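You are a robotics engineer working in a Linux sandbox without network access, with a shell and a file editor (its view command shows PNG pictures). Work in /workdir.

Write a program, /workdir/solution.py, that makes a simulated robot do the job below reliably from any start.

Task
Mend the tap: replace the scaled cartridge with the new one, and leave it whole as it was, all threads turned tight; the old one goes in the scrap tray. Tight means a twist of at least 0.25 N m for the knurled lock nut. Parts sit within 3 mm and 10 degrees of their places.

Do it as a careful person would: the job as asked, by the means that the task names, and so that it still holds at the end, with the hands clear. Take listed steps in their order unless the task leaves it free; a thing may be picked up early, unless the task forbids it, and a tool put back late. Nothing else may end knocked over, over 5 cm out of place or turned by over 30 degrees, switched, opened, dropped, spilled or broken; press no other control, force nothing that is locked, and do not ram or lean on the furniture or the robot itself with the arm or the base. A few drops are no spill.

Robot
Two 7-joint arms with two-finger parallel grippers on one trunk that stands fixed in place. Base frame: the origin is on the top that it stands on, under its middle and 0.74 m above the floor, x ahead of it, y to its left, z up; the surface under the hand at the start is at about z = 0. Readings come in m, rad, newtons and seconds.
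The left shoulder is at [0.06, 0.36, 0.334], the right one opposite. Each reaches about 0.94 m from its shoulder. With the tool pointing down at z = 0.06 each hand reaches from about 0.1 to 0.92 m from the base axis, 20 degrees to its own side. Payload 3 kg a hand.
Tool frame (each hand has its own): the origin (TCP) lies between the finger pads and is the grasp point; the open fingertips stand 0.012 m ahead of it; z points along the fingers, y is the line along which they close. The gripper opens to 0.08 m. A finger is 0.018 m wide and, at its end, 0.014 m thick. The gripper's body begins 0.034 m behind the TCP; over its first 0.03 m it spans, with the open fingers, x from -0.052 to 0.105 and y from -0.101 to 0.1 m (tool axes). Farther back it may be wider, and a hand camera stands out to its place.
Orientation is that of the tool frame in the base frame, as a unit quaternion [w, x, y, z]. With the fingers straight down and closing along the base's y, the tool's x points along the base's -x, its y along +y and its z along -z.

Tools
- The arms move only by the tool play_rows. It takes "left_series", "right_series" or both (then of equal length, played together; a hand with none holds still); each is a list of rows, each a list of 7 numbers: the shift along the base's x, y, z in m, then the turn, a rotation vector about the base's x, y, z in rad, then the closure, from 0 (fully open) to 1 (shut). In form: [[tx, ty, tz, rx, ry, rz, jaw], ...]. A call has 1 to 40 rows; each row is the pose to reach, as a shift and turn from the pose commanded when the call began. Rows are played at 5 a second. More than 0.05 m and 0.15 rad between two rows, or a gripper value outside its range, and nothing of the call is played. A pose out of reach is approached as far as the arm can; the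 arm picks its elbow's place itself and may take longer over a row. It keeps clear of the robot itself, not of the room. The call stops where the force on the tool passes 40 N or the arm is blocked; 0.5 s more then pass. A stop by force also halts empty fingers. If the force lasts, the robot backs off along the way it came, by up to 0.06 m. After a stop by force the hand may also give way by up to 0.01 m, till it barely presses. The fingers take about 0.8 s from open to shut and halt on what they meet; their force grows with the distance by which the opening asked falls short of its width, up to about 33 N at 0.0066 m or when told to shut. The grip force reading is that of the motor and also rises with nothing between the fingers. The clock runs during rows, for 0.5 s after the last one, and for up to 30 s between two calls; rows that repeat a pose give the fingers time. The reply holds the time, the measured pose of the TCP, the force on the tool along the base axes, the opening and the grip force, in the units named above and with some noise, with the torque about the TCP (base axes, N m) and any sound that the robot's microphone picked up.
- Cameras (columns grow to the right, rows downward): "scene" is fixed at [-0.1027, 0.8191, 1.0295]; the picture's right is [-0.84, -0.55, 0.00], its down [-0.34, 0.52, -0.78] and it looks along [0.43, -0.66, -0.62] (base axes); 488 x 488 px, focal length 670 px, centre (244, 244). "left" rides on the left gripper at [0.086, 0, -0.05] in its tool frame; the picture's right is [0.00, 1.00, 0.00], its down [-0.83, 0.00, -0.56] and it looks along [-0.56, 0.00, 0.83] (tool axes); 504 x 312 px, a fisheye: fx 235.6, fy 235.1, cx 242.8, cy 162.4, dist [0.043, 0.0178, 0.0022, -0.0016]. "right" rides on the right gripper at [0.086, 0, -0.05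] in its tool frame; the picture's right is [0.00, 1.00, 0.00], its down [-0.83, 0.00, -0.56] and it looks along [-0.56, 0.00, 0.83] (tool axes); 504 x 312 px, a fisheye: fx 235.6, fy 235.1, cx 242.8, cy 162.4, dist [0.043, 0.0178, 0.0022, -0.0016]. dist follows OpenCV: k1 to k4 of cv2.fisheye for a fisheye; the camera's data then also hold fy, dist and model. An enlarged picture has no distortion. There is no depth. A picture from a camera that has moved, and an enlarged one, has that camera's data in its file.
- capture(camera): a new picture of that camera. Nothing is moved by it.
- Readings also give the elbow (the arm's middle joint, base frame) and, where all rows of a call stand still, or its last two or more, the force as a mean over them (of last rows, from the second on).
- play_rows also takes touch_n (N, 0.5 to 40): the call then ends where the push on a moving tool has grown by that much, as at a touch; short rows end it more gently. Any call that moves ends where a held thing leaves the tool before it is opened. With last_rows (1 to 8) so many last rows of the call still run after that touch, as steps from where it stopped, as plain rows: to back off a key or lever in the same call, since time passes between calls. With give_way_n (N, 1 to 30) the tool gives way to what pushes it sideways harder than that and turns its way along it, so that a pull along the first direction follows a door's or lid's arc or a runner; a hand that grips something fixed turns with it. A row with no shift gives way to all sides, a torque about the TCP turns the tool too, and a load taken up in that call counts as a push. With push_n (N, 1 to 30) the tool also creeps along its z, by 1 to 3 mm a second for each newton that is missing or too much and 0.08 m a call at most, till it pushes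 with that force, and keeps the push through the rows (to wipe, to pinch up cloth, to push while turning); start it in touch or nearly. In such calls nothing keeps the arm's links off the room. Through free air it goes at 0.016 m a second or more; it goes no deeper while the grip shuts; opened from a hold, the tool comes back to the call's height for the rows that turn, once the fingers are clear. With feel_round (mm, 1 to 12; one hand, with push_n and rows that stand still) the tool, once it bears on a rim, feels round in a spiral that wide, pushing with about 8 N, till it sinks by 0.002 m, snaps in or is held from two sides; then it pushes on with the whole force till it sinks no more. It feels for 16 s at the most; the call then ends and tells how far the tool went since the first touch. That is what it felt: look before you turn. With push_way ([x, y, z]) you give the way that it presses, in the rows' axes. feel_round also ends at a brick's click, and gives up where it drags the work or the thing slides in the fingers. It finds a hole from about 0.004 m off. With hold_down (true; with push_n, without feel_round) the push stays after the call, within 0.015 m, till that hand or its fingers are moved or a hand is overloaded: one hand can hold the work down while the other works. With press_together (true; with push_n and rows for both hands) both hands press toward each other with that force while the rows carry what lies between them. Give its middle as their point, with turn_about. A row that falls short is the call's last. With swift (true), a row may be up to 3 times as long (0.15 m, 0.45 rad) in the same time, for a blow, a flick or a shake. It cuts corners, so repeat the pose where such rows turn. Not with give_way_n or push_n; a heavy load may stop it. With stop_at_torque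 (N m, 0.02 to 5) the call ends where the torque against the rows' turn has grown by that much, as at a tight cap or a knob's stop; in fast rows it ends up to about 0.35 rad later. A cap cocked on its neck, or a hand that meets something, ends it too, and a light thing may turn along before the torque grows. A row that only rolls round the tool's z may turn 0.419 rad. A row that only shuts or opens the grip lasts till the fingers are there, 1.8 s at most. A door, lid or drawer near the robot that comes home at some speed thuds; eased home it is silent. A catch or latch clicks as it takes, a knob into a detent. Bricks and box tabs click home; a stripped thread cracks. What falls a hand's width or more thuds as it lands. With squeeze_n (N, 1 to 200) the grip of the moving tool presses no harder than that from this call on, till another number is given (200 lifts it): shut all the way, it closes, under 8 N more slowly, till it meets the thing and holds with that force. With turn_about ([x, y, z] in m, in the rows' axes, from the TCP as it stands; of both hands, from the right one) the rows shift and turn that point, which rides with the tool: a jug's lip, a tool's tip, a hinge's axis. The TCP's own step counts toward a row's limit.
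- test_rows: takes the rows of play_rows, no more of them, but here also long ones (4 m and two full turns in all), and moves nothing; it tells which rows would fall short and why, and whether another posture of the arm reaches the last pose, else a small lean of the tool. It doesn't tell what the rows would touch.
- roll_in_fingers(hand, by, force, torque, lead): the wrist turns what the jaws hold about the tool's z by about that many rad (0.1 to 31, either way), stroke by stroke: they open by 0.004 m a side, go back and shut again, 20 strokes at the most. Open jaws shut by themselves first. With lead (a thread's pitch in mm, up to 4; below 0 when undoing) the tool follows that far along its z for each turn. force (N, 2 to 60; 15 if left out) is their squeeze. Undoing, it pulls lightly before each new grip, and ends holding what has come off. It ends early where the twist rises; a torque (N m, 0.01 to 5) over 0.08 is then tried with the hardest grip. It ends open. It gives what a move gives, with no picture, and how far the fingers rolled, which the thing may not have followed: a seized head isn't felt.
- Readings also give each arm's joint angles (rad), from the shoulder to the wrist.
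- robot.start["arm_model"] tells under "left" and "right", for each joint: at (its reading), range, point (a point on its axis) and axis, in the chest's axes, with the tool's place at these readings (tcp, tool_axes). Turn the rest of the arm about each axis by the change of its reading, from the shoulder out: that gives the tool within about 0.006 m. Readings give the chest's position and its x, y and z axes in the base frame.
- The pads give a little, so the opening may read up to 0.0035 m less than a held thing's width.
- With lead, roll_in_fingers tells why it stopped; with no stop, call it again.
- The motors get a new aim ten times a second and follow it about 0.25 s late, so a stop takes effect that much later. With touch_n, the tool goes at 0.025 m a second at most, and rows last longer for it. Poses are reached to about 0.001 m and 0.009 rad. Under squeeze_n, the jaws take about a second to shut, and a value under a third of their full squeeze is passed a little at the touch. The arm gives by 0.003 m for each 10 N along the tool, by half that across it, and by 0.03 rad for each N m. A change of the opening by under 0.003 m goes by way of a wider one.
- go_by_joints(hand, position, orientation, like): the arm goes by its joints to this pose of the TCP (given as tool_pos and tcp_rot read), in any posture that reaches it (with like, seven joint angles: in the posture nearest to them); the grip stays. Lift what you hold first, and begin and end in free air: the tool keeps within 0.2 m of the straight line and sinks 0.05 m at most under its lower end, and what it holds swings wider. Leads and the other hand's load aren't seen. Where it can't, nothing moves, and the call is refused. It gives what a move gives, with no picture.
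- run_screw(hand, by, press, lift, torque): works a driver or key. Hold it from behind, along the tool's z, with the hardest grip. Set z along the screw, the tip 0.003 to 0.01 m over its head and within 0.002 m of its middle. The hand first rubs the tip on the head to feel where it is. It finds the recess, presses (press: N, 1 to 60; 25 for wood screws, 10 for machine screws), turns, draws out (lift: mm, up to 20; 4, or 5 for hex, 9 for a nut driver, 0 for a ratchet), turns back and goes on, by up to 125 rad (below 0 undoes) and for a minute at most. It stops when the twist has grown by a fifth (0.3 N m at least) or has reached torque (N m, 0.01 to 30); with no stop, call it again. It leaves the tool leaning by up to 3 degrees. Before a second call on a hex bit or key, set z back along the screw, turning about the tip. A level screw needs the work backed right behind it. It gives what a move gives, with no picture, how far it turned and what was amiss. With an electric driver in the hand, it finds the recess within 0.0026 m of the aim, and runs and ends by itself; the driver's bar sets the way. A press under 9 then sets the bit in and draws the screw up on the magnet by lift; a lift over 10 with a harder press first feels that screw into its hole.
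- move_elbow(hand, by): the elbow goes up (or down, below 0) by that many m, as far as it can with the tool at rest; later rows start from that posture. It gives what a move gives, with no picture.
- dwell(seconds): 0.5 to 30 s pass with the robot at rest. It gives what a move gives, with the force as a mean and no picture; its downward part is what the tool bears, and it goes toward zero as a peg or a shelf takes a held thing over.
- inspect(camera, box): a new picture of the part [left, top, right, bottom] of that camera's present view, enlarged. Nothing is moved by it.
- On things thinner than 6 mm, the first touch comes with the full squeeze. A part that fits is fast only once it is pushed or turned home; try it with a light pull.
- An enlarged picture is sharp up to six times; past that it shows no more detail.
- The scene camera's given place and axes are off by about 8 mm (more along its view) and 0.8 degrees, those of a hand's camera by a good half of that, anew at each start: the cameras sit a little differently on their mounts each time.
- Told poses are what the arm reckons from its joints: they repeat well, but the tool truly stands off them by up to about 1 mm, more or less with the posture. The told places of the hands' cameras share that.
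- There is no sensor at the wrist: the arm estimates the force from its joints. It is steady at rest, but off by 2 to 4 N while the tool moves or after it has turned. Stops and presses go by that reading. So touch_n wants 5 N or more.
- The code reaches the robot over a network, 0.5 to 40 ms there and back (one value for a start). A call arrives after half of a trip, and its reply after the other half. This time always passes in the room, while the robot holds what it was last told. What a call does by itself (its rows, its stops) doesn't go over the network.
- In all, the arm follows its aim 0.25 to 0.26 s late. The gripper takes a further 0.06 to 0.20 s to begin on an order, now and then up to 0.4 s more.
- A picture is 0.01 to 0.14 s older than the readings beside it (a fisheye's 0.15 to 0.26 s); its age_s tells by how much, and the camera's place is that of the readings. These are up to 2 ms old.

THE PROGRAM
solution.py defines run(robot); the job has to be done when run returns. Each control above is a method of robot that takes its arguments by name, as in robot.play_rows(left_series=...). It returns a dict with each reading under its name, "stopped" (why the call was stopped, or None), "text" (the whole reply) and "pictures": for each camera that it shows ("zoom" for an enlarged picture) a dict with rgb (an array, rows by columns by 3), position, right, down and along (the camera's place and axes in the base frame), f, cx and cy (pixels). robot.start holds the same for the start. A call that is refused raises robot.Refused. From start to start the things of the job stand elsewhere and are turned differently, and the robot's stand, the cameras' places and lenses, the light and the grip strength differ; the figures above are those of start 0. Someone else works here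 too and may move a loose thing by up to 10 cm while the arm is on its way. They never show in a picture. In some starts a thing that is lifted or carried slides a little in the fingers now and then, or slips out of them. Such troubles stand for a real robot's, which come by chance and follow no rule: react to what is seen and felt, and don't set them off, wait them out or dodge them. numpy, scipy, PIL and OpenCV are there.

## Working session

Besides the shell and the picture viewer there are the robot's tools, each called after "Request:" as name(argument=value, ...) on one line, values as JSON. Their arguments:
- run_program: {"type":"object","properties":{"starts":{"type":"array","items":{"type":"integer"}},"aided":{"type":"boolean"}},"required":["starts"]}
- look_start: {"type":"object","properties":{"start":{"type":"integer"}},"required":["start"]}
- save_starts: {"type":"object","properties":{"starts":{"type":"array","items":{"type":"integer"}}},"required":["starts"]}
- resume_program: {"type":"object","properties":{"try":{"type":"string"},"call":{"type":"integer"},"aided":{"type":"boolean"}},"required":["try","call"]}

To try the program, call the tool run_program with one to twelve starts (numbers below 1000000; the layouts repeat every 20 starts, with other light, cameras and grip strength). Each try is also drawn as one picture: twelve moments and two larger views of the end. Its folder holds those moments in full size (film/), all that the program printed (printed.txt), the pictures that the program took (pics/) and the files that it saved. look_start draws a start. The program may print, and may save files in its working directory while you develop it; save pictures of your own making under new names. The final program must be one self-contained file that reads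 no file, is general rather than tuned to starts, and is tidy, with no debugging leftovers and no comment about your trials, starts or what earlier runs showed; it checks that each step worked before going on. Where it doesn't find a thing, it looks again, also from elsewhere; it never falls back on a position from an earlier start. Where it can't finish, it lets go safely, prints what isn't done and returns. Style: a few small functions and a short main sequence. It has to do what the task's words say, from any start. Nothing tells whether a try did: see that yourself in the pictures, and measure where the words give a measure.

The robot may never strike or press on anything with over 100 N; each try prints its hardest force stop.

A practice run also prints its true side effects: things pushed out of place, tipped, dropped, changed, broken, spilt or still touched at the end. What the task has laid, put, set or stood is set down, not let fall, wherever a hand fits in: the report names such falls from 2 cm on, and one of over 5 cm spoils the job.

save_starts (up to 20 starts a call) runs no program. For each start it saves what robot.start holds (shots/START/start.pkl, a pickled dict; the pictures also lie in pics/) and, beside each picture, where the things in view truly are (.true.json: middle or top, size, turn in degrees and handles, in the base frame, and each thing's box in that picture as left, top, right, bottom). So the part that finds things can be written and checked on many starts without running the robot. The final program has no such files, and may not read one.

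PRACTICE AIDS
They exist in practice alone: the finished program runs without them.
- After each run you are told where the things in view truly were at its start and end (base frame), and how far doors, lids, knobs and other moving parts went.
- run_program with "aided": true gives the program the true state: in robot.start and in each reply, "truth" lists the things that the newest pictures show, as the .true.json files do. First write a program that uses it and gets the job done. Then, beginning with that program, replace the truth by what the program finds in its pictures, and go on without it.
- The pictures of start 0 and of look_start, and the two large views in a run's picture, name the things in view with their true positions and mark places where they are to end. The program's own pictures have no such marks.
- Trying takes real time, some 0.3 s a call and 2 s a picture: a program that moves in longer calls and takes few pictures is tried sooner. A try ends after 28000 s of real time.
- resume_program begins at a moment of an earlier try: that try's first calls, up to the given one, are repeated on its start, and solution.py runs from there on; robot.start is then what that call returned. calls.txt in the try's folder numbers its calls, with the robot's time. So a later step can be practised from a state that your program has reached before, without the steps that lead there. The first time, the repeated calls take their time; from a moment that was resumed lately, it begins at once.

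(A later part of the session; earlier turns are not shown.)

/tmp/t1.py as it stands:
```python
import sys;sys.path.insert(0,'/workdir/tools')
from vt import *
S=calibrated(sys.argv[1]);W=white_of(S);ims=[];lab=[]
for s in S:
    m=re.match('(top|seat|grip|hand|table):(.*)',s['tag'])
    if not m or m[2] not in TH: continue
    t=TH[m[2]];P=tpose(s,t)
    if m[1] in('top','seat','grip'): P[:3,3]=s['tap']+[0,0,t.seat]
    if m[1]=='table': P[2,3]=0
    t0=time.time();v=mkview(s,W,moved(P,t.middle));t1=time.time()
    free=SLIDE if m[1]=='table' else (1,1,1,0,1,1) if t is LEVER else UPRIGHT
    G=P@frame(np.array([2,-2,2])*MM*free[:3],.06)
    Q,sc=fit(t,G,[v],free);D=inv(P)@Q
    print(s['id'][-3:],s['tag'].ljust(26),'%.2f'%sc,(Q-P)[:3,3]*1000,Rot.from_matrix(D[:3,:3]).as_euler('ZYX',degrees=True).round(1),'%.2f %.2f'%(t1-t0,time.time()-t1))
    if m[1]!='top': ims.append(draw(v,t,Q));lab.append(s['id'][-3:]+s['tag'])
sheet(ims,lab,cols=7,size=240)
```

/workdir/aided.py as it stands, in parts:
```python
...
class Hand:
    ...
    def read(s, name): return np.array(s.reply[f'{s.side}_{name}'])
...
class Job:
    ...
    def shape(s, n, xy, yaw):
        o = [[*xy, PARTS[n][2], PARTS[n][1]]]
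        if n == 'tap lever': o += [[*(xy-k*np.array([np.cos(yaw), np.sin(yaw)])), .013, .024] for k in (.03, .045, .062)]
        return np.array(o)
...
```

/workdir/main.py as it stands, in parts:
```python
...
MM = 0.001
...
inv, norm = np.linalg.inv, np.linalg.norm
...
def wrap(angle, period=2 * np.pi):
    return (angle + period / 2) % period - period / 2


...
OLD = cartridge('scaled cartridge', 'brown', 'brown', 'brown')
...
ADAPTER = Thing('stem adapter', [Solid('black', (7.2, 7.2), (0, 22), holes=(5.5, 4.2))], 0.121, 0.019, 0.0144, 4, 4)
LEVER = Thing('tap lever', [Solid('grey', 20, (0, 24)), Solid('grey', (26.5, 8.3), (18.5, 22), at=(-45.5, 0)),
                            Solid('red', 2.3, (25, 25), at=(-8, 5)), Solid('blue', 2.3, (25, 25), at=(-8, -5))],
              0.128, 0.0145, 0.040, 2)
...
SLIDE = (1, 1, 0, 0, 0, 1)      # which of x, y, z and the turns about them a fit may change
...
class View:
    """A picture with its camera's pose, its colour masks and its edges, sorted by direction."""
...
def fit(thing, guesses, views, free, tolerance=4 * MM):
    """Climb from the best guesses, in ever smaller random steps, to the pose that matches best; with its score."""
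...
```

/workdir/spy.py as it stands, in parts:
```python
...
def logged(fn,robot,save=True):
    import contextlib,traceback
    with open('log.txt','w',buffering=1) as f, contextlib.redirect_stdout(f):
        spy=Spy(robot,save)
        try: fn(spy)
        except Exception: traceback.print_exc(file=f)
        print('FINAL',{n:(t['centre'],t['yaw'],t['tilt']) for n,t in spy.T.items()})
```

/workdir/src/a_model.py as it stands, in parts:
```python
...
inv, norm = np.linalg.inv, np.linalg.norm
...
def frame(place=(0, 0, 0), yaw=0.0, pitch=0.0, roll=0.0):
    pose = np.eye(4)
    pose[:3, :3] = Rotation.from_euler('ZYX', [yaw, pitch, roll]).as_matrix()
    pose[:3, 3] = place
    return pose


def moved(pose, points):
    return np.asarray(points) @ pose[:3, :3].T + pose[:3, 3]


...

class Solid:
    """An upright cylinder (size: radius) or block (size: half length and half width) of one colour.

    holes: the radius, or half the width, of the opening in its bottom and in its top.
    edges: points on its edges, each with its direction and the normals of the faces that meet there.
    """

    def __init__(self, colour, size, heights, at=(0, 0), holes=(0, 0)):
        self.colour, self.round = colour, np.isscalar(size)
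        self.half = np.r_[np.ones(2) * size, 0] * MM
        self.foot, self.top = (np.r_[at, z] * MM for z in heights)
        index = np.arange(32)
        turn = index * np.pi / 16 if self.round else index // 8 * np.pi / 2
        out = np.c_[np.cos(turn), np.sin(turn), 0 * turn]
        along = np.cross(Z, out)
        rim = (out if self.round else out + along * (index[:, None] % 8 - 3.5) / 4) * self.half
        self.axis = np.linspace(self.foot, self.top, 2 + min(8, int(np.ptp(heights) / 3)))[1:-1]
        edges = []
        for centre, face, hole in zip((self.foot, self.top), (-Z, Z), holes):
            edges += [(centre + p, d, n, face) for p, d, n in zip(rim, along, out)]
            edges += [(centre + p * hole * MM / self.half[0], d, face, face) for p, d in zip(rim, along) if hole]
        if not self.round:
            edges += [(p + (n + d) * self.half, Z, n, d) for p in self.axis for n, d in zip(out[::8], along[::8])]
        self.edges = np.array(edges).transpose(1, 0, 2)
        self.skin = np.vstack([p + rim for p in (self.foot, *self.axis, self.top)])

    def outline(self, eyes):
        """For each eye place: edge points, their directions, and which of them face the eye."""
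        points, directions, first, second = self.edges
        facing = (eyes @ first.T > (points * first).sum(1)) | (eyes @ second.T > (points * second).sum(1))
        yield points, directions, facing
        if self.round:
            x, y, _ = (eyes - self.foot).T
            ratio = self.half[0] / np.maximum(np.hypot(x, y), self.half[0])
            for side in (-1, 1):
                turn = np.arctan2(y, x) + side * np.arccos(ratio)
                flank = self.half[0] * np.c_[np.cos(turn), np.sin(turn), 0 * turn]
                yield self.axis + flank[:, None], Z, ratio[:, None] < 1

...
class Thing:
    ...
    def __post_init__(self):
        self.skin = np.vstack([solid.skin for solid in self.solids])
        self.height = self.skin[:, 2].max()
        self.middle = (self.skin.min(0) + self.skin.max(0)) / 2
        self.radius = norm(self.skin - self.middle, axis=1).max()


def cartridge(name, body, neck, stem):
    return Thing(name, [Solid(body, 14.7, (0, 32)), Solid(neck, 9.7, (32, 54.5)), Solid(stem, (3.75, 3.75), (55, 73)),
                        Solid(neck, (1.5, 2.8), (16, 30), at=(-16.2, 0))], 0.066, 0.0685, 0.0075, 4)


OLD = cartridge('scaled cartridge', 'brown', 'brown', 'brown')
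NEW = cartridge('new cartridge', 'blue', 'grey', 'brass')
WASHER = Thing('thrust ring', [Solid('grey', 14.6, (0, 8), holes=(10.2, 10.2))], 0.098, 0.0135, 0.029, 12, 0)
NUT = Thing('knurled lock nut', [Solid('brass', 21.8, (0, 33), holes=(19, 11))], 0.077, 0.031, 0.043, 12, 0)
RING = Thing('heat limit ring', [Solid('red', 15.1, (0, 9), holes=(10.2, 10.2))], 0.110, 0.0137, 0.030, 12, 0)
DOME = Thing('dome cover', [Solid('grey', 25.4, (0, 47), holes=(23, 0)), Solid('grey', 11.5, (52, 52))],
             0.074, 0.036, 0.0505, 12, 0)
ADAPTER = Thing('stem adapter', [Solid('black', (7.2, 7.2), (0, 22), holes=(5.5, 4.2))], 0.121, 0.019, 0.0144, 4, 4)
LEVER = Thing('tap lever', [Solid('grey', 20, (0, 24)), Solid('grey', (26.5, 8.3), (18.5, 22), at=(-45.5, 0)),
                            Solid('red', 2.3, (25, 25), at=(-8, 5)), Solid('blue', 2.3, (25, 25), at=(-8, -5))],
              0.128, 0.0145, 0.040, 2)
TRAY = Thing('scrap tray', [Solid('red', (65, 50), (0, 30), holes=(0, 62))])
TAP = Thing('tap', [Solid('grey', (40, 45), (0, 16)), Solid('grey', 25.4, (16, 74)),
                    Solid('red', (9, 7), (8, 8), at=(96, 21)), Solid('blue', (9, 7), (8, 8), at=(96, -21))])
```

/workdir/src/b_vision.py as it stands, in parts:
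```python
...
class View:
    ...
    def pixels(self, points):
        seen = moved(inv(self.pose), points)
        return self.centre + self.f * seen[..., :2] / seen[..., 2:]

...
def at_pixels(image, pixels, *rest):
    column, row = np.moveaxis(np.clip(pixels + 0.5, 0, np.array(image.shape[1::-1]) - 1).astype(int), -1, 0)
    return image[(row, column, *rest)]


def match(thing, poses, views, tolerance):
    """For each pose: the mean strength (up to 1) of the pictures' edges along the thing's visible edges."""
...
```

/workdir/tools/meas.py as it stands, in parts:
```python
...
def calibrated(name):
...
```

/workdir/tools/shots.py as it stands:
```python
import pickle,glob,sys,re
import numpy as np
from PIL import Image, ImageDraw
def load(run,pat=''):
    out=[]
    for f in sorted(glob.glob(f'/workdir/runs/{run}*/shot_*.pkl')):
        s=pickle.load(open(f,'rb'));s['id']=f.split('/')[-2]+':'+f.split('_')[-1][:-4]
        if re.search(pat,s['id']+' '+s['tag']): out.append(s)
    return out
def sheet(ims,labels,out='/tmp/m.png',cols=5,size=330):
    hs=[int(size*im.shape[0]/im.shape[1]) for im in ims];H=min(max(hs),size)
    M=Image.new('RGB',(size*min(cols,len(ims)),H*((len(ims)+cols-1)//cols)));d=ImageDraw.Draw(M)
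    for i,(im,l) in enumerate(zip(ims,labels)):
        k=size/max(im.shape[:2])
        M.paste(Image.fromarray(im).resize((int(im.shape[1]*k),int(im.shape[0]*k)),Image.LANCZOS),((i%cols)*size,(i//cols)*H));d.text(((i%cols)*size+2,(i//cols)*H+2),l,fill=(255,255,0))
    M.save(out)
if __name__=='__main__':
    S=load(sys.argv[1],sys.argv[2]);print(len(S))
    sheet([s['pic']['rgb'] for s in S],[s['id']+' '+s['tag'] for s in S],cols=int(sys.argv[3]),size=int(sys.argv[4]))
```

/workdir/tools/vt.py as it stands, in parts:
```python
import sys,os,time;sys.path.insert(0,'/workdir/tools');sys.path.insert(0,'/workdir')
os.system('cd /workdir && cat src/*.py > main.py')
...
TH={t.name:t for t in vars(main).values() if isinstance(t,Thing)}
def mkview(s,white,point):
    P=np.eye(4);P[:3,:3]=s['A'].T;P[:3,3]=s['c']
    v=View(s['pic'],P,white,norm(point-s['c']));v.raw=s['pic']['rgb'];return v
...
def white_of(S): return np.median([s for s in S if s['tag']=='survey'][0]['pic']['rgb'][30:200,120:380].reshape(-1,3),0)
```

View /tmp/m.png

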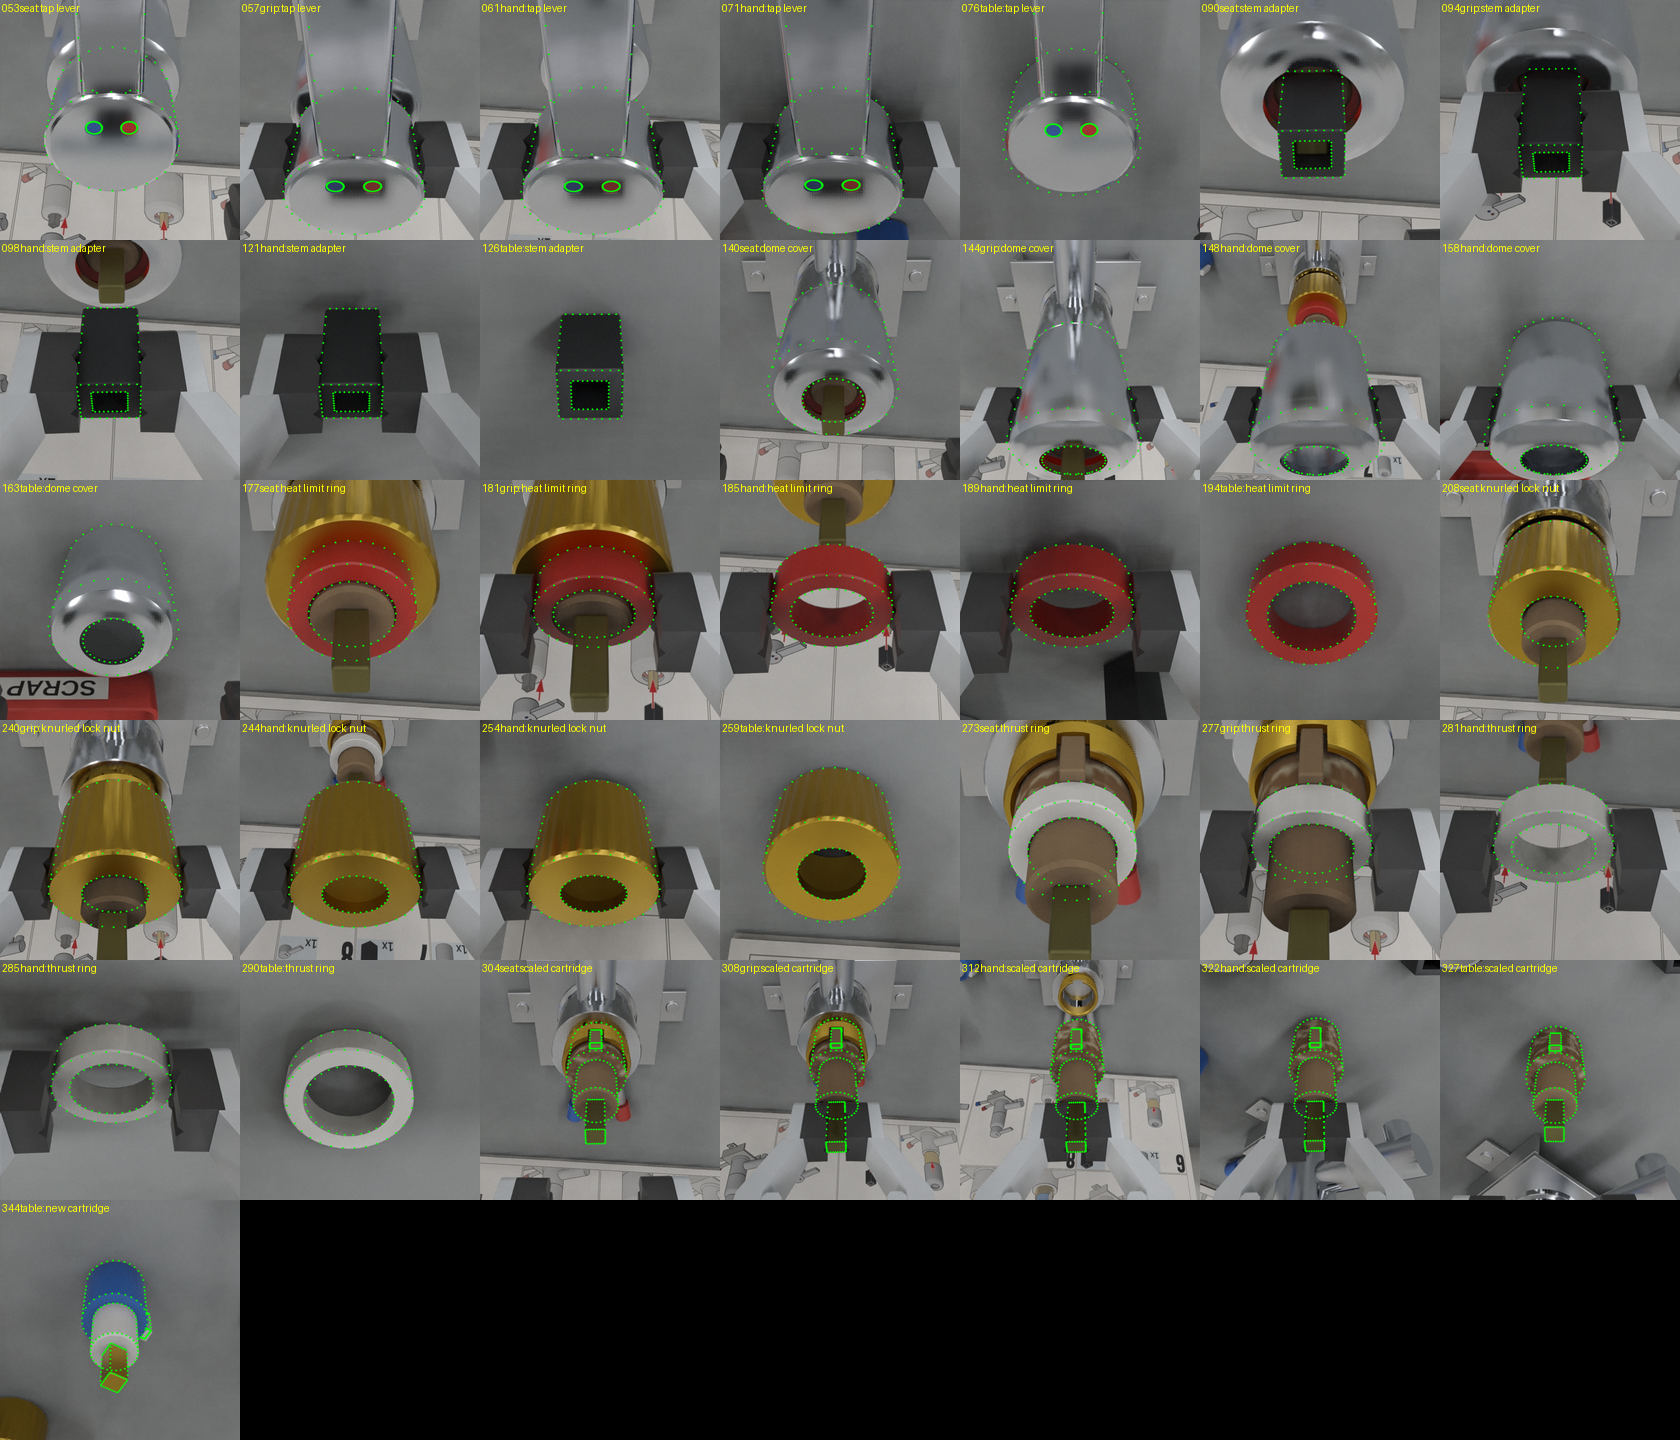

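```bash
cd /workdir && cat > /tmp/t2.py <<'EOF'
import sys;sys.path.insert(0,'/workdir/tools')
from vt import *
acc={}
for run,off in(('019_start9',[-.1,.25,0]),('019_start0',[-.05,-.1,0])):
  S=calibrated(run);W=white_of(S)
  for s in S:
    m=re.match('(top|seat|side):(.*)',s['tag'])
    if not m: continue
    t=TH.get(m[2],OLD);P=frame(s['tap']+[0,0,t.seat]+np.array(off)*MM)
    if t is LEVER: P=P@frame((.0003,0,0),0,np.radians(-3.2))
    v=mkview(s,W,moved(P,t.middle));E=cv2.GaussianBlur(v.edges.astype(np.float32),(0,0),1.)*2.5
    r,z=np.meshgrid(np.arange(0,28,.1),np.arange(t.height*1e3+4,-4,-.1));a=np.arange(0,360,3)*np.pi/180
    if t is ADAPTER:
        k=np.round(a/(np.pi/2))*np.pi/2;u=np.c_[np.cos(a),np.sin(a)]/np.cos(a-k)[:,None];tg=np.c_[-np.sin(k),np.cos(k),0*k]
    else: u=np.c_[np.cos(a),np.sin(a)];tg=np.c_[-np.sin(a),np.cos(a),0*a]
    tot=0
    for ui,ti in zip(u,tg):
        p=np.stack([r*ui[0],r*ui[1],z],-1)*MM;px=v.pixels(moved(P,p));d=v.pixels(moved(P,p+ti*1e-4))-px
        tot=tot+at_pixels(E,px,np.rint(np.arctan2(d[...,1],d[...,0])*12/np.pi).astype(int)%12)
    acc.setdefault(m[2],np.zeros((*r.shape,3)))[...,['top','seat','side'].index(m[1])]+=tot/len(a)
out=np.zeros((1260,1700,3),np.uint8);pos={'scaled cartridge':(0,0,1.5),'dome cover':(430,0,1.5),'knurled lock nut':(860,0,1.5),'tap lever':(1280,0,1.5),'stem adapter':(1280,500,1.5),'heat limit ring':(860,630,1.5),'thrust ring':(860,900,1.5),'socket':(1280,960,1.5)}
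for n,a in acc.items():
    H=TH.get(n,OLD).height*1e3+4
    if n=='socket': a=a[520:710];H-=52
    x0,y0,k=pos[n];im=cv2.resize(np.uint8(np.clip(a*1.3,0,255)),None,fx=k,fy=k)
    for r in range(0,28,2): im[::5,int(r*15)]=150;cv2.putText(im,str(r),(int(r*15)+1,10),0,.35,(255,255,0))
    for z in range(0,80,2):
        i=int((H-z)*15)
        if 0<=i<len(im): im[i,::5]=150;cv2.putText(im,str(z),(0,i-1),0,.35,(255,255,0))
    out[y0:y0+len(im),x0:x0+420]=im
cv2.imwrite('/tmp/m.png',out[...,::-1])
EOF
python /tmp/t2.py
```

```text
019_start9 t [2.59 0.29 1.52] [-0.74 -0.12 -0.39] mid [ -9.13   0.18 152.43] rms [0.01 0.12 0.12 0.12 0.09 0.08 0.1  0.02 0.14]
019_start0 t [ 1.79 -1.76  3.46] [-0.25  0.3  -0.17] mid [ -9.02  -0.19 152.7 ] rms [0.02 0.07 0.1  0.11 0.05 0.05 0.06 0.01 0.07]
```

View /tmp/m.png

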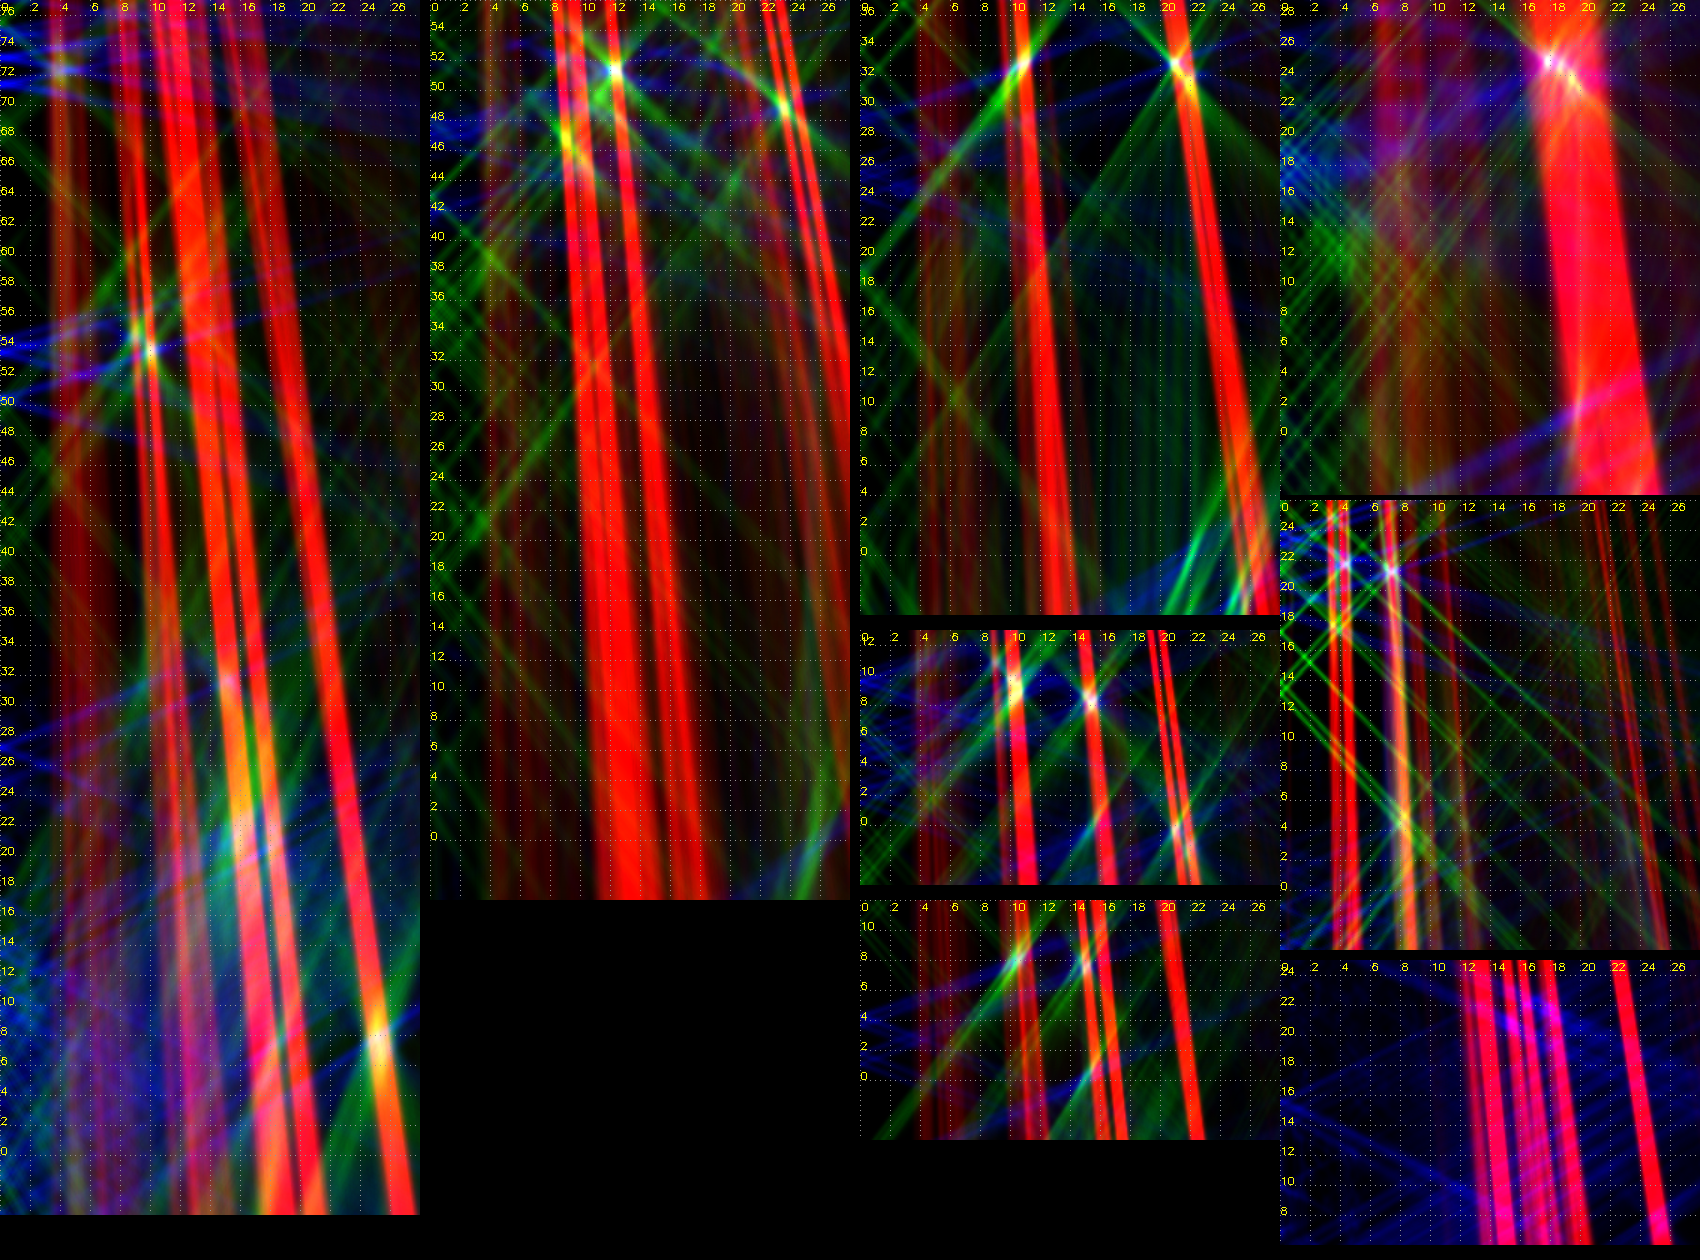

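```bash
cd /workdir && python - <<'EOF'
s=open('src/a_model.py').read()
a=s.index('class Solid:');b=s.index('    def outline')
s=s[:a]+'''class Solid:
    """An upright body of one colour, round or square, with a profile of (radius, height) from foot to top.

    stretch makes a square body that many times longer along x.
    edges: points on its edges, each with its direction and the normals of the faces that meet there.
    """

    def __init__(self, colour, *profile, at=(0, 0), stretch=0.0):
        self.colour, self.round = colour, not stretch
        profile = np.array(profile) * MM
        self.radius = profile[:, 0].max()
        centre, scale = np.r_[at, 0] * MM, [stretch or 1, 1, 1]
        self.foot, self.top = centre + profile[profile[:, 0] == self.radius][[0, -1], 1:] * Z
        self.axis = np.linspace(self.foot, self.top, 2 + min(12, int(norm(self.top - self.foot) / (2 * MM))))[1:-1]
        index = np.arange(32)
        turn = index * np.pi / 16 if self.round else index // 8 * np.pi / 2
        out = np.c_[np.cos(turn), np.sin(turn), 0 * turn]
        along = np.cross(Z, out)
        rim = (out if self.round else out + along * (index[:, None] % 8 - 3.5) / 4) * scale
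        faces = [dz * out - dr * Z for dr, dz in [(1, 0), *np.diff(profile, axis=0), (-1, 0)]]
        edges = [np.stack([centre + r * rim + z * Z, along, *faces[i:i + 2]], 1) for i, (r, z) in enumerate(profile)]
        if not self.round:
            edges += [[(p + (n + d) * self.radius * scale, Z, n, d) for n, d in zip(out[::8], along[::8])] for p in self.axis]
        self.edges = np.concatenate(edges).transpose(1, 0, 2)
        self.skin = np.vstack([self.edges[0], *(p + self.radius * rim for p in self.axis[1::3])])

'''+s[b:].replace('self.half[0]','self.radius')
s=s[:s.index('def cartridge')]+'''def cartridge(name, body, neck, stem):
    return Thing(name, [Solid(body, (13.7, 0), (14.9, 1.2), (14.9, 31.7)),
                        Solid(neck, (3, 16), (3, 30), at=(-16.3, 0), stretch=0.5),
                        Solid(neck, (10, 32), (10, 53.7), (9, 54.8)),
                        Solid(stem, (3.85, 55), (3.85, 72.6), stretch=1)], 0.066, 0.0685, 0.0075, 4)


OLD = cartridge('scaled cartridge', 'brown', 'brown', 'brown')
NEW = cartridge('new cartridge', 'blue', 'grey', 'brass')
WASHER = Thing('thrust ring', [Solid('grey', (11.4, 0), (14.85, 0), (14.85, 7.7), (10.4, 8))],
               0.098, 0.0135, 0.029, 12, 0)
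NUT = Thing('knurled lock nut', [Solid('brass', (19, 0), (21, 0), (22, 1), (22, 31.8), (21, 32.8), (10.9, 32.9))],
            0.077, 0.031, 0.043, 12, 0)
RING = Thing('heat limit ring', [Solid('red', (11.4, 0), (15.35, 0), (15.35, 8.4), (10.35, 8.9))],
             0.110, 0.0137, 0.030, 12, 0)
DOME = Thing('dome cover', [Solid('grey', (23, 0), (25.4, 0), (25.4, 43), (23.6, 48.8), (12.4, 51.4))],
             0.074, 0.036, 0.0505, 12, 0)
ADAPTER = Thing('stem adapter', [Solid('black', (5.5, 0), (7.35, 0), (7.35, 21.4), (4.3, 21.8), stretch=1)],
                0.121, 0.019, 0.0144, 4, 4)
LEVER = Thing('tap lever', [Solid('grey', (20, 0), (20, 22.4), (18, 24.4)),
                            Solid('grey', (8.7, 18.5), (8.7, 22), at=(-45.5, 0), stretch=3.05),
                            Solid('grey', (8.3, 0), stretch=1),
                            Solid('red', (2.3, 24.6), at=(-8, 5)), Solid('blue', (2.3, 24.6), at=(-8, -5))],
              0.1284, 0.0145, 0.040, 2)
TRAY = Thing('scrap tray', [Solid('red', (50, 0), (50, 30), stretch=1.3)], looks=2)
TAP = Thing('tap', [Solid('grey', (45, 0), (45, 16), stretch=0.89), Solid('grey', (25.4, 16), (25.4, 74)),
                    Solid('red', (7, 8), at=(96, 21), stretch=1.3), Solid('blue', (7, 8), at=(96, -21), stretch=1.3)])
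'''
open('src/a_model.py','w').write(s)
s=open('/tmp/t1.py').read()
s=s.replace("S=calibrated(sys.argv[1]);W=white_of(S);ims=[];lab=[]\nfor s in S:","ims=[];lab=[];SS=[]\nfor r in sys.argv[1:]:\n    S=calibrated(r);W=white_of(S);SS+=[(s,W) for s in S]\nfor s,W in sorted(SS,key=lambda a:a[0]['id'][-3:]):")
s=s.replace("(top|seat|grip|hand|table)","(seat|grip|table)").replace(",'%.2f %.2f'%(t1-t0,time.time()-t1))",",end='\\n' if 'start0' in s['id'] else ' | ')").replace("s['tag'].ljust(26)","s['tag'][:14]")
open('/tmp/t1.py','w').write(s)
EOF
python /tmp/t1.py 019_start9 019_start0
```

```text
019_start9 t [2.59 0.29 1.52] [-0.74 -0.12 -0.39] mid [ -9.13   0.18 152.43] rms [0.01 0.12 0.12 0.12 0.09 0.08 0.1  0.02 0.14]
019_start0 t [ 1.79 -1.76  3.46] [-0.25  0.3  -0.17] mid [ -9.02  -0.19 152.7 ] rms [0.02 0.07 0.1  0.11 0.05 0.05 0.06 0.01 0.07]
053 seat:tap lever 0.31 [ 1.08  0.17 -0.71] [-0.1 -3.6 -0.1] | 053 seat:tap lever 0.34 [ 1.04 -0.18 -0.04] [ 0.2 -3.7  0. ]
057 grip:tap lever 0.28 [ 0.39  0.59 -0.07] [ 0.3 -3.1  0. ] | 057 grip:tap lever 0.29 [0.82 0.28 0.18] [ 0.1 -4.  -0.1]
076 table:tap leve 0.29 [-0.13  0.24  0.  ] [-0.1  0.   0. ] | 076 table:tap leve 0.30 [ 0.55 -0.07  0.  ] [0.2 0.  0. ]
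090 seat:stem adap 0.39 [ 0.42  0.57 -0.52] [0.2 0.  0. ] | 090 seat:stem adap 0.41 [ 0.25  0.27 -0.53] [-0.2  0.   0. ]
094 grip:stem adap 0.36 [ 2.57  0.28 -1.34] [0.7 0.  0. ] | 094 grip:stem adap 0.36 [ 2.84  0.44 -1.18] [0.1 0.  0. ]
126 table:stem ada 0.45 [ 0.14 -0.34  0.  ] [-0.  0.  0.] | 126 table:stem ada 0.46 [0.78 0.11 0.  ] [-0.1  0.   0. ]
140 seat:dome cove 0.36 [-0.09 -0.02 -0.02] [3.4 0.  0. ] | 140 seat:dome cove 0.38 [-0.08 -0.28 -0.1 ] [3.4 0.  0. ]
144 grip:dome cove 0.27 [ 0.53  0.01 -0.25] [3.4 0.  0. ] | 144 grip:dome cove 0.30 [0.08 0.   0.07] [3.4 0.  0. ]
163 table:dome cov 0.36 [0.28 0.47 0.  ] [3.4 0.  0. ] | 163 table:dome cov 0.39 [0.63 0.06 0.  ] [3.4 0.  0. ]
177 seat:heat limi 0.44 [-0.48  0.12  0.16] [3.4 0.  0. ] | 177 seat:heat limi 0.45 [-0.38 -0.36  0.44] [3.4 0.  0. ]
181 grip:heat limi 0.37 [-0.56  0.79  0.41] [3.4 0.  0. ] | 181 grip:heat limi 0.38 [-0.74 -0.13  0.57] [3.4 0.  0. ]
194 table:heat lim 0.49 [-0.4   0.26  0.  ] [3.4 0.  0. ] | 194 table:heat lim 0.51 [-0.55  0.07  0.  ] [3.4 0.  0. ]
208 seat:knurled l 0.35 [ 0.03  0.14 -0.39] [3.4 0.  0. ] | 208 seat:knurled l 0.37 [-0.25 -0.01  0.07] [3.4 0.  0. ]
240 grip:knurled l 0.33 [-0.11  0.49  4.38] [3.4 0.  0. ] | 240 grip:knurled l 0.36 [-0.59  0.14  4.76] [3.4 0.  0. ]
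259 table:knurled  0.45 [ 0.17 -0.03  0.  ] [3.4 0.  0. ] | 259 table:knurled  0.46 [ 0.56 -0.7   0.  ] [3.4 0.  0. ]
273 seat:thrust ri 0.35 [-0.8   0.43  0.92] [3.4 0.  0. ] | 273 seat:thrust ri 0.36 [-0.83 -0.4   0.9 ] [3.4 0.  0. ]
277 grip:thrust ri 0.30 [ 0.01  0.38 -0.47] [3.4 0.  0. ] | 277 grip:thrust ri 0.30 [-0.18  0.01 -0.11] [3.4 0.  0. ]
290 table:thrust r 0.47 [-0.15  0.23  0.  ] [3.4 0.  0. ] | 290 table:thrust r 0.49 [-0.41 -0.16  0.  ] [3.4 0.  0. ]
304 seat:scaled ca 0.31 [-0.78 -0.    0.18] [1. 0. 0.] | 304 seat:scaled ca 0.33 [-0.34 -0.24  0.41] [-0.5  0.   0. ]
308 grip:scaled ca 0.30 [ 0.79  0.49 -0.53] [1.1 0.  0. ] | 308 grip:scaled ca 0.30 [ 1.2   0.35 -0.63] [1.5 0.  0. ]
327 table:scaled c 0.35 [-0.21  0.37  0.  ] [-0.9  0.   0. ] | 327 table:scaled c 0.37 [ 0.39 -0.29  0.  ] [0.2 0.  0. ]
344 table:new cart 0.39 [-0.46  0.08  0.  ] [-0.7  0.   0. ] | 344 table:new cart 0.39 [-0.15 -0.32  0.  ] [-0.  0.  0.]
```

```bash
cd /workdir
cat > src/c_hand.py <<'EOF'


# -------------------------------------------------------------------------------------- hand

# A hand's pose is that of its TCP, unturned when the fingers point down and the camera is toward -x.
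TOOL = frame(pitch=np.pi)
CAMERA = frame((-0.086, 0, 0.05), np.pi / 2, 0, np.pi - 0.5973)
STRAIGHT_DOWN = 0.6             # the pitch at which the camera looks straight down
SHUT, OPEN = 0.0, 0.08


class Hand:
    def __init__(self, robot, side):
        self.robot, self.side, self.reply = robot, side, robot.start
        self.sign = 1 if side == 'left' else -1
        self.shoulder = np.array([0.06, 0.36 * self.sign])
        self.lens = robot.start['pictures'][side]
        self.camera, self.white, self.opening = CAMERA, None, OPEN

    def read(self, name):
        return np.array(self.reply[f'{self.side}_{name}'])

    @property
    def pose(self):
        tool = frame(self.read('tool_pos'))
        tool[:3, :3] = Rotation.from_quat(self.read('tcp_rot'), scalar_first=True).as_matrix()
        return tool @ TOOL

    def reach(self, place):
        return norm(place[..., :2] - self.shoulder, axis=-1)

    def middle_yaw(self, pose):
        """The yaw at which the wrist stands in the middle of its range."""
        x, y = pose[:2, 3] - self.shoulder
        return np.arctan2(y, x) - self.sign * np.pi / 4

    def coordinates(self, pose):
        yaw, pitch, roll = Rotation.from_matrix(pose[:3, :3]).as_euler('ZYX')
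        middle = self.middle_yaw(pose)
        return np.r_[pose[:3, 3], middle + wrap(yaw - middle), pitch, roll]

    def path(self, goals, step=0.04, turn=0.13):
        points = [self.coordinates(self.pose)]
        for goal in map(self.coordinates, goals):
            way = goal - points[-1]
            count = int(max(norm(way[:3]) / step, abs(way[3:]).sum() / turn))
            points += list(np.linspace(points[-1], goal, count + 2)[1:])
        return [frame(point[:3], *point[3:]) for point in points]

    def rows(self, path):
        return {f'{self.side}_series': [
            np.r_[(pose - path[0])[:3, 3], Rotation.from_matrix(pose[:3, :3] @ path[0][:3, :3].T).as_rotvec(),
                  1 - self.opening / OPEN].tolist() for pose in path[1:]]}

    def play(self, path, **options):
        """Whether the whole path was played."""
        for first in range(0, len(path) - 1, 40):
            self.reply = self.robot.play_rows(**self.rows(path[first:first + 41]), **options)
            if self.reply['stopped']:
                return False
        return True

    def go(self, *goals, step=0.04, turn=0.13, **options):
        return self.play(self.path(goals, step, turn), **options)

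    def go_exactly(self, goal):
        for _ in range(3):
            if norm((goal - self.pose)[:3, 3]) > 0.15 * MM:
                self.go(goal, step=0.01)

    def grip(self, opening):
        self.opening = min(opening, OPEN)
        self.play([self.pose] * 2)
        return self.read('width')

    def rest(self):
        self.reply = self.robot.dwell(seconds=0.5)

    def look(self, point, radius):
        """An enlarged view of what lies within radius of the point, once the arm has settled."""
        self.rest()
        pose, lens = self.pose @ self.camera, self.lens
        seen = moved(inv(pose), point)
        matrix = np.array([[lens['f'], 0, lens['cx']], [0, lens['fy'], lens['cy']], [0, 0, 1]])
        pixel = cv2.fisheye.distortPoints(seen[None, None, :2] / seen[2], matrix, np.array(lens['dist'])).ravel()
        size = np.array(lens['rgb'].shape[1::-1])
        half = int(np.clip(lens['f'] * np.arctan(radius / norm(seen)), size[0] / 12, size[1] / 2))
        pixel = np.clip(pixel, half, size - half).astype(int)
        picture = self.robot.inspect(camera=self.side, box=np.r_[pixel - half, pixel + half].tolist())['pictures']['zoom']
        if self.white is None:
            self.white = np.median(picture['rgb'], (0, 1))
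        return View(picture, pose, self.white, seen[2])
EOF
cat src/*.py > main.py
cat > solution.py <<'EOF'
import sys; sys.path.insert(0,'/workdir')
from spy import logged
from main import *
def exp(robot):
    print(CAMERA.round(4),{k:v for k,v in robot.start['pictures']['left'].items() if k!='rgb'})
    for side in('left','right'):
        h=Hand(robot,side);robot.tag='survey'
        for y in(.2,0):
            P=frame((.4,y*h.sign,.4),0,.6);h.go(P);h.look(moved(P@CAMERA,[0,0,.39]),.31)
        h.go(frame((.33,.62*h.sign,.42)))
    t=robot.T['new cartridge']
    for side in('left','right'):
      h=Hand(robot,side);h.rest()
      for k in range(4):
        for lean in(0,):
          G=frame((*t['centre'][:2],.0685),np.radians(t['yaw']+90*k),lean);p=h.path([frame(.2*Z)@G,G],.1,.4)
          r=robot.robot.test_rows(**h.rows(p));print(side,t['yaw']+90*k,lean,len(p),{k:v for k,v in r.items() if k!='truth'})
def run(robot): logged(exp,robot)
EOF
```

```text
(no output)
```

Request:
run_program(starts=[6], aided=true)

```text
start 6: the program ran to its end; ended at 22 s after 24 calls; force stops 1, the hardest at 40 N; side effects: none; picture: runs/020_start6/film.png
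truly, at the start (base frame, m): new cartridge middle [0.082, 0.037, 0.037], turned -24.0 degrees; tap lever middle [0.299, 0.2, 0.14], turned -90.0 degrees; dome cover middle [0.325, 0.2, 0.1], turned -90.0 degrees; scrap top [0.315, -0.1, 0.004], turned -90.0 degrees; leaflet middle [0.6, 0.277, 0.133], turned -85.0 degrees; tool box lid middle [0.614, 0.72, 0.167], turned to -0.0 degrees (shut 0.0, open 105.0); scrap tray middle [0.315, -0.1, 0.015], turned -90.0 degrees
truly, at the end (base frame, m): new cartridge middle [0.082, 0.037, 0.037], turned -24.0 degrees; tap lever middle [0.299, 0.2, 0.14], turned -90.0 degrees; dome cover middle [0.325, 0.2, 0.1], turned -90.0 degrees; scrap top [0.315, -0.1, 0.004], turned -90.0 degrees; tool box lid middle [0.614, 0.72, 0.167], turned to -0.0 degrees (shut 0.0, open 105.0)
truly, parts that move: tool box lid turns from 0 (shut) to 105 (open) degrees: -0 at the start, -0 to -0 on the way, -0 at the end
```

```bash
cd /workdir && cut -c1-700 runs/020_start6/log.txt | grep -v FINAL; python tools/shots.py 020 survey 4 420
```

```text
[[ 0.      0.8269  0.5624 -0.086 ]
 [ 1.     -0.     -0.      0.    ]
 [ 0.      0.5624 -0.8269  0.05  ]
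 [ 0.      0.      0.      1.    ]] {'position': array([0.3608, 0.4507, 0.4524]), 'right': array([-0.0005,  1.    ,  0.0002]), 'down': array([0.8262, 0.0004, 0.5633]), 'along': array([ 0.5633,  0.0004, -0.8262]), 'f': 235.6, 'cx': 242.8, 'cy': 162.4, 'fy': 235.1, 'dist': array([ 0.043 ,  0.0178,  0.0022, -0.0016]), 'model': 'fisheye', 'age_s': 0.246}
   !! 4 ['stopped in row 2 (right hand): the force on the tool passed its limit at 40 N (the readings are from after the stop) (hand on the other arm); the commanded pose is now the measured one']
left -24.0 0 11 {'stopped': None, 'text': 'every row is in reach', 'every row is in reach': '', 'pictures': {}}
left 66.0 0 17 {'stopped': None, 'text': "left hand would fall short: row 8, 9, 10, 11, 12, 13, 14, 15, 16 (row 8: the arm would meet the robot's body; short by 0.044 m and 5.149 rad; another posture of the arm reaches the last pose)", 'left hand would fall short': "row 8, 9, 10, 11, 12, 13, 14, 15, 16 (row 8: the arm would meet the robot's body; short by 0.044 m and 5.149 rad; another posture of the arm reaches the last pose)", 'pictures': {}}
left 156.0 0 13 {'stopped': None, 'text': "left hand would fall short: row 6, 7, 8, 9, 10, 11, 12 (row 6: the arm would meet the robot's body; short by 0.066 m and 0.367 rad; another posture of the arm reaches the last pose)", 'left hand would fall short': "row 6, 7, 8, 9, 10, 11, 12 (row 6: the arm would meet the robot's body; short by 0.066 m and 0.367 rad; another posture of the arm reaches the last pose)", 'pictures': {}}
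left 246.0 0 11 {'stopped': None, 'text': "left hand would fall short: row 8 (row 8: the arm would meet the robot's body; short by 0.054 m and 0.0 rad; another posture of the arm reaches the last pose)", 'left hand would fall short': "row 8 (row 8: the arm would meet the robot's body; short by 0.054 m and 0.0 rad; another posture of the arm reaches the last pose)", 'pictures': {}}
right -24.0 0 12 {'stopped': None, 'text': "right hand would fall short: row 9, 11 (row 9: the arm would meet the robot's body; short by 0.011 m and 0.0 rad; another posture of the arm reaches the last pose)", 'right hand would fall short': "row 9, 11 (row 9: the arm would meet the robot's body; short by 0.011 m and 0.0 rad; another posture of the arm reaches the last pose)", 'pictures': {}}
right 66.0 0 12 {'stopped': None, 'text': "right hand would fall short: row 10, 11 (row 10: the arm would meet the robot's body; short by 0.011 m and 0.0 rad; another posture of the arm reaches the last pose)", 'right hand would fall short': "row 10, 11 (row 10: the arm would meet the robot's body; short by 0.011 m and 0.0 rad; another posture of the arm reaches the last pose)", 'pictures': {}}
right 156.0 0 12 {'stopped': None, 'text': "right hand would fall short: row 11 (row 11: the arm would meet the robot's body; short by 0.067 m and 0.0 rad; another posture of the arm reaches the last pose)", 'right hand would fall short': "row 11 (row 11: the arm would meet the robot's body; short by 0.067 m and 0.0 rad; another posture of the arm reaches the last pose)", 'pictures': {}}
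right 246.0 0 15 {'stopped': None, 'text': 'right hand would fall short: row 9, 10, 11, 12, 13, 14 (row 9: joint 2, 7 at its end (1 is at the shoulder); short by 0.012 m and 1.012 rad; another posture of the arm reaches the last pose)', 'right hand would fall short': 'row 9, 10, 11, 12, 13, 14 (row 9: joint 2, 7 at its end (1 is at the shoulder); short by 0.012 m and 1.012 rad; another posture of the arm reaches the last pose)', 'pictures': {}}
4
```

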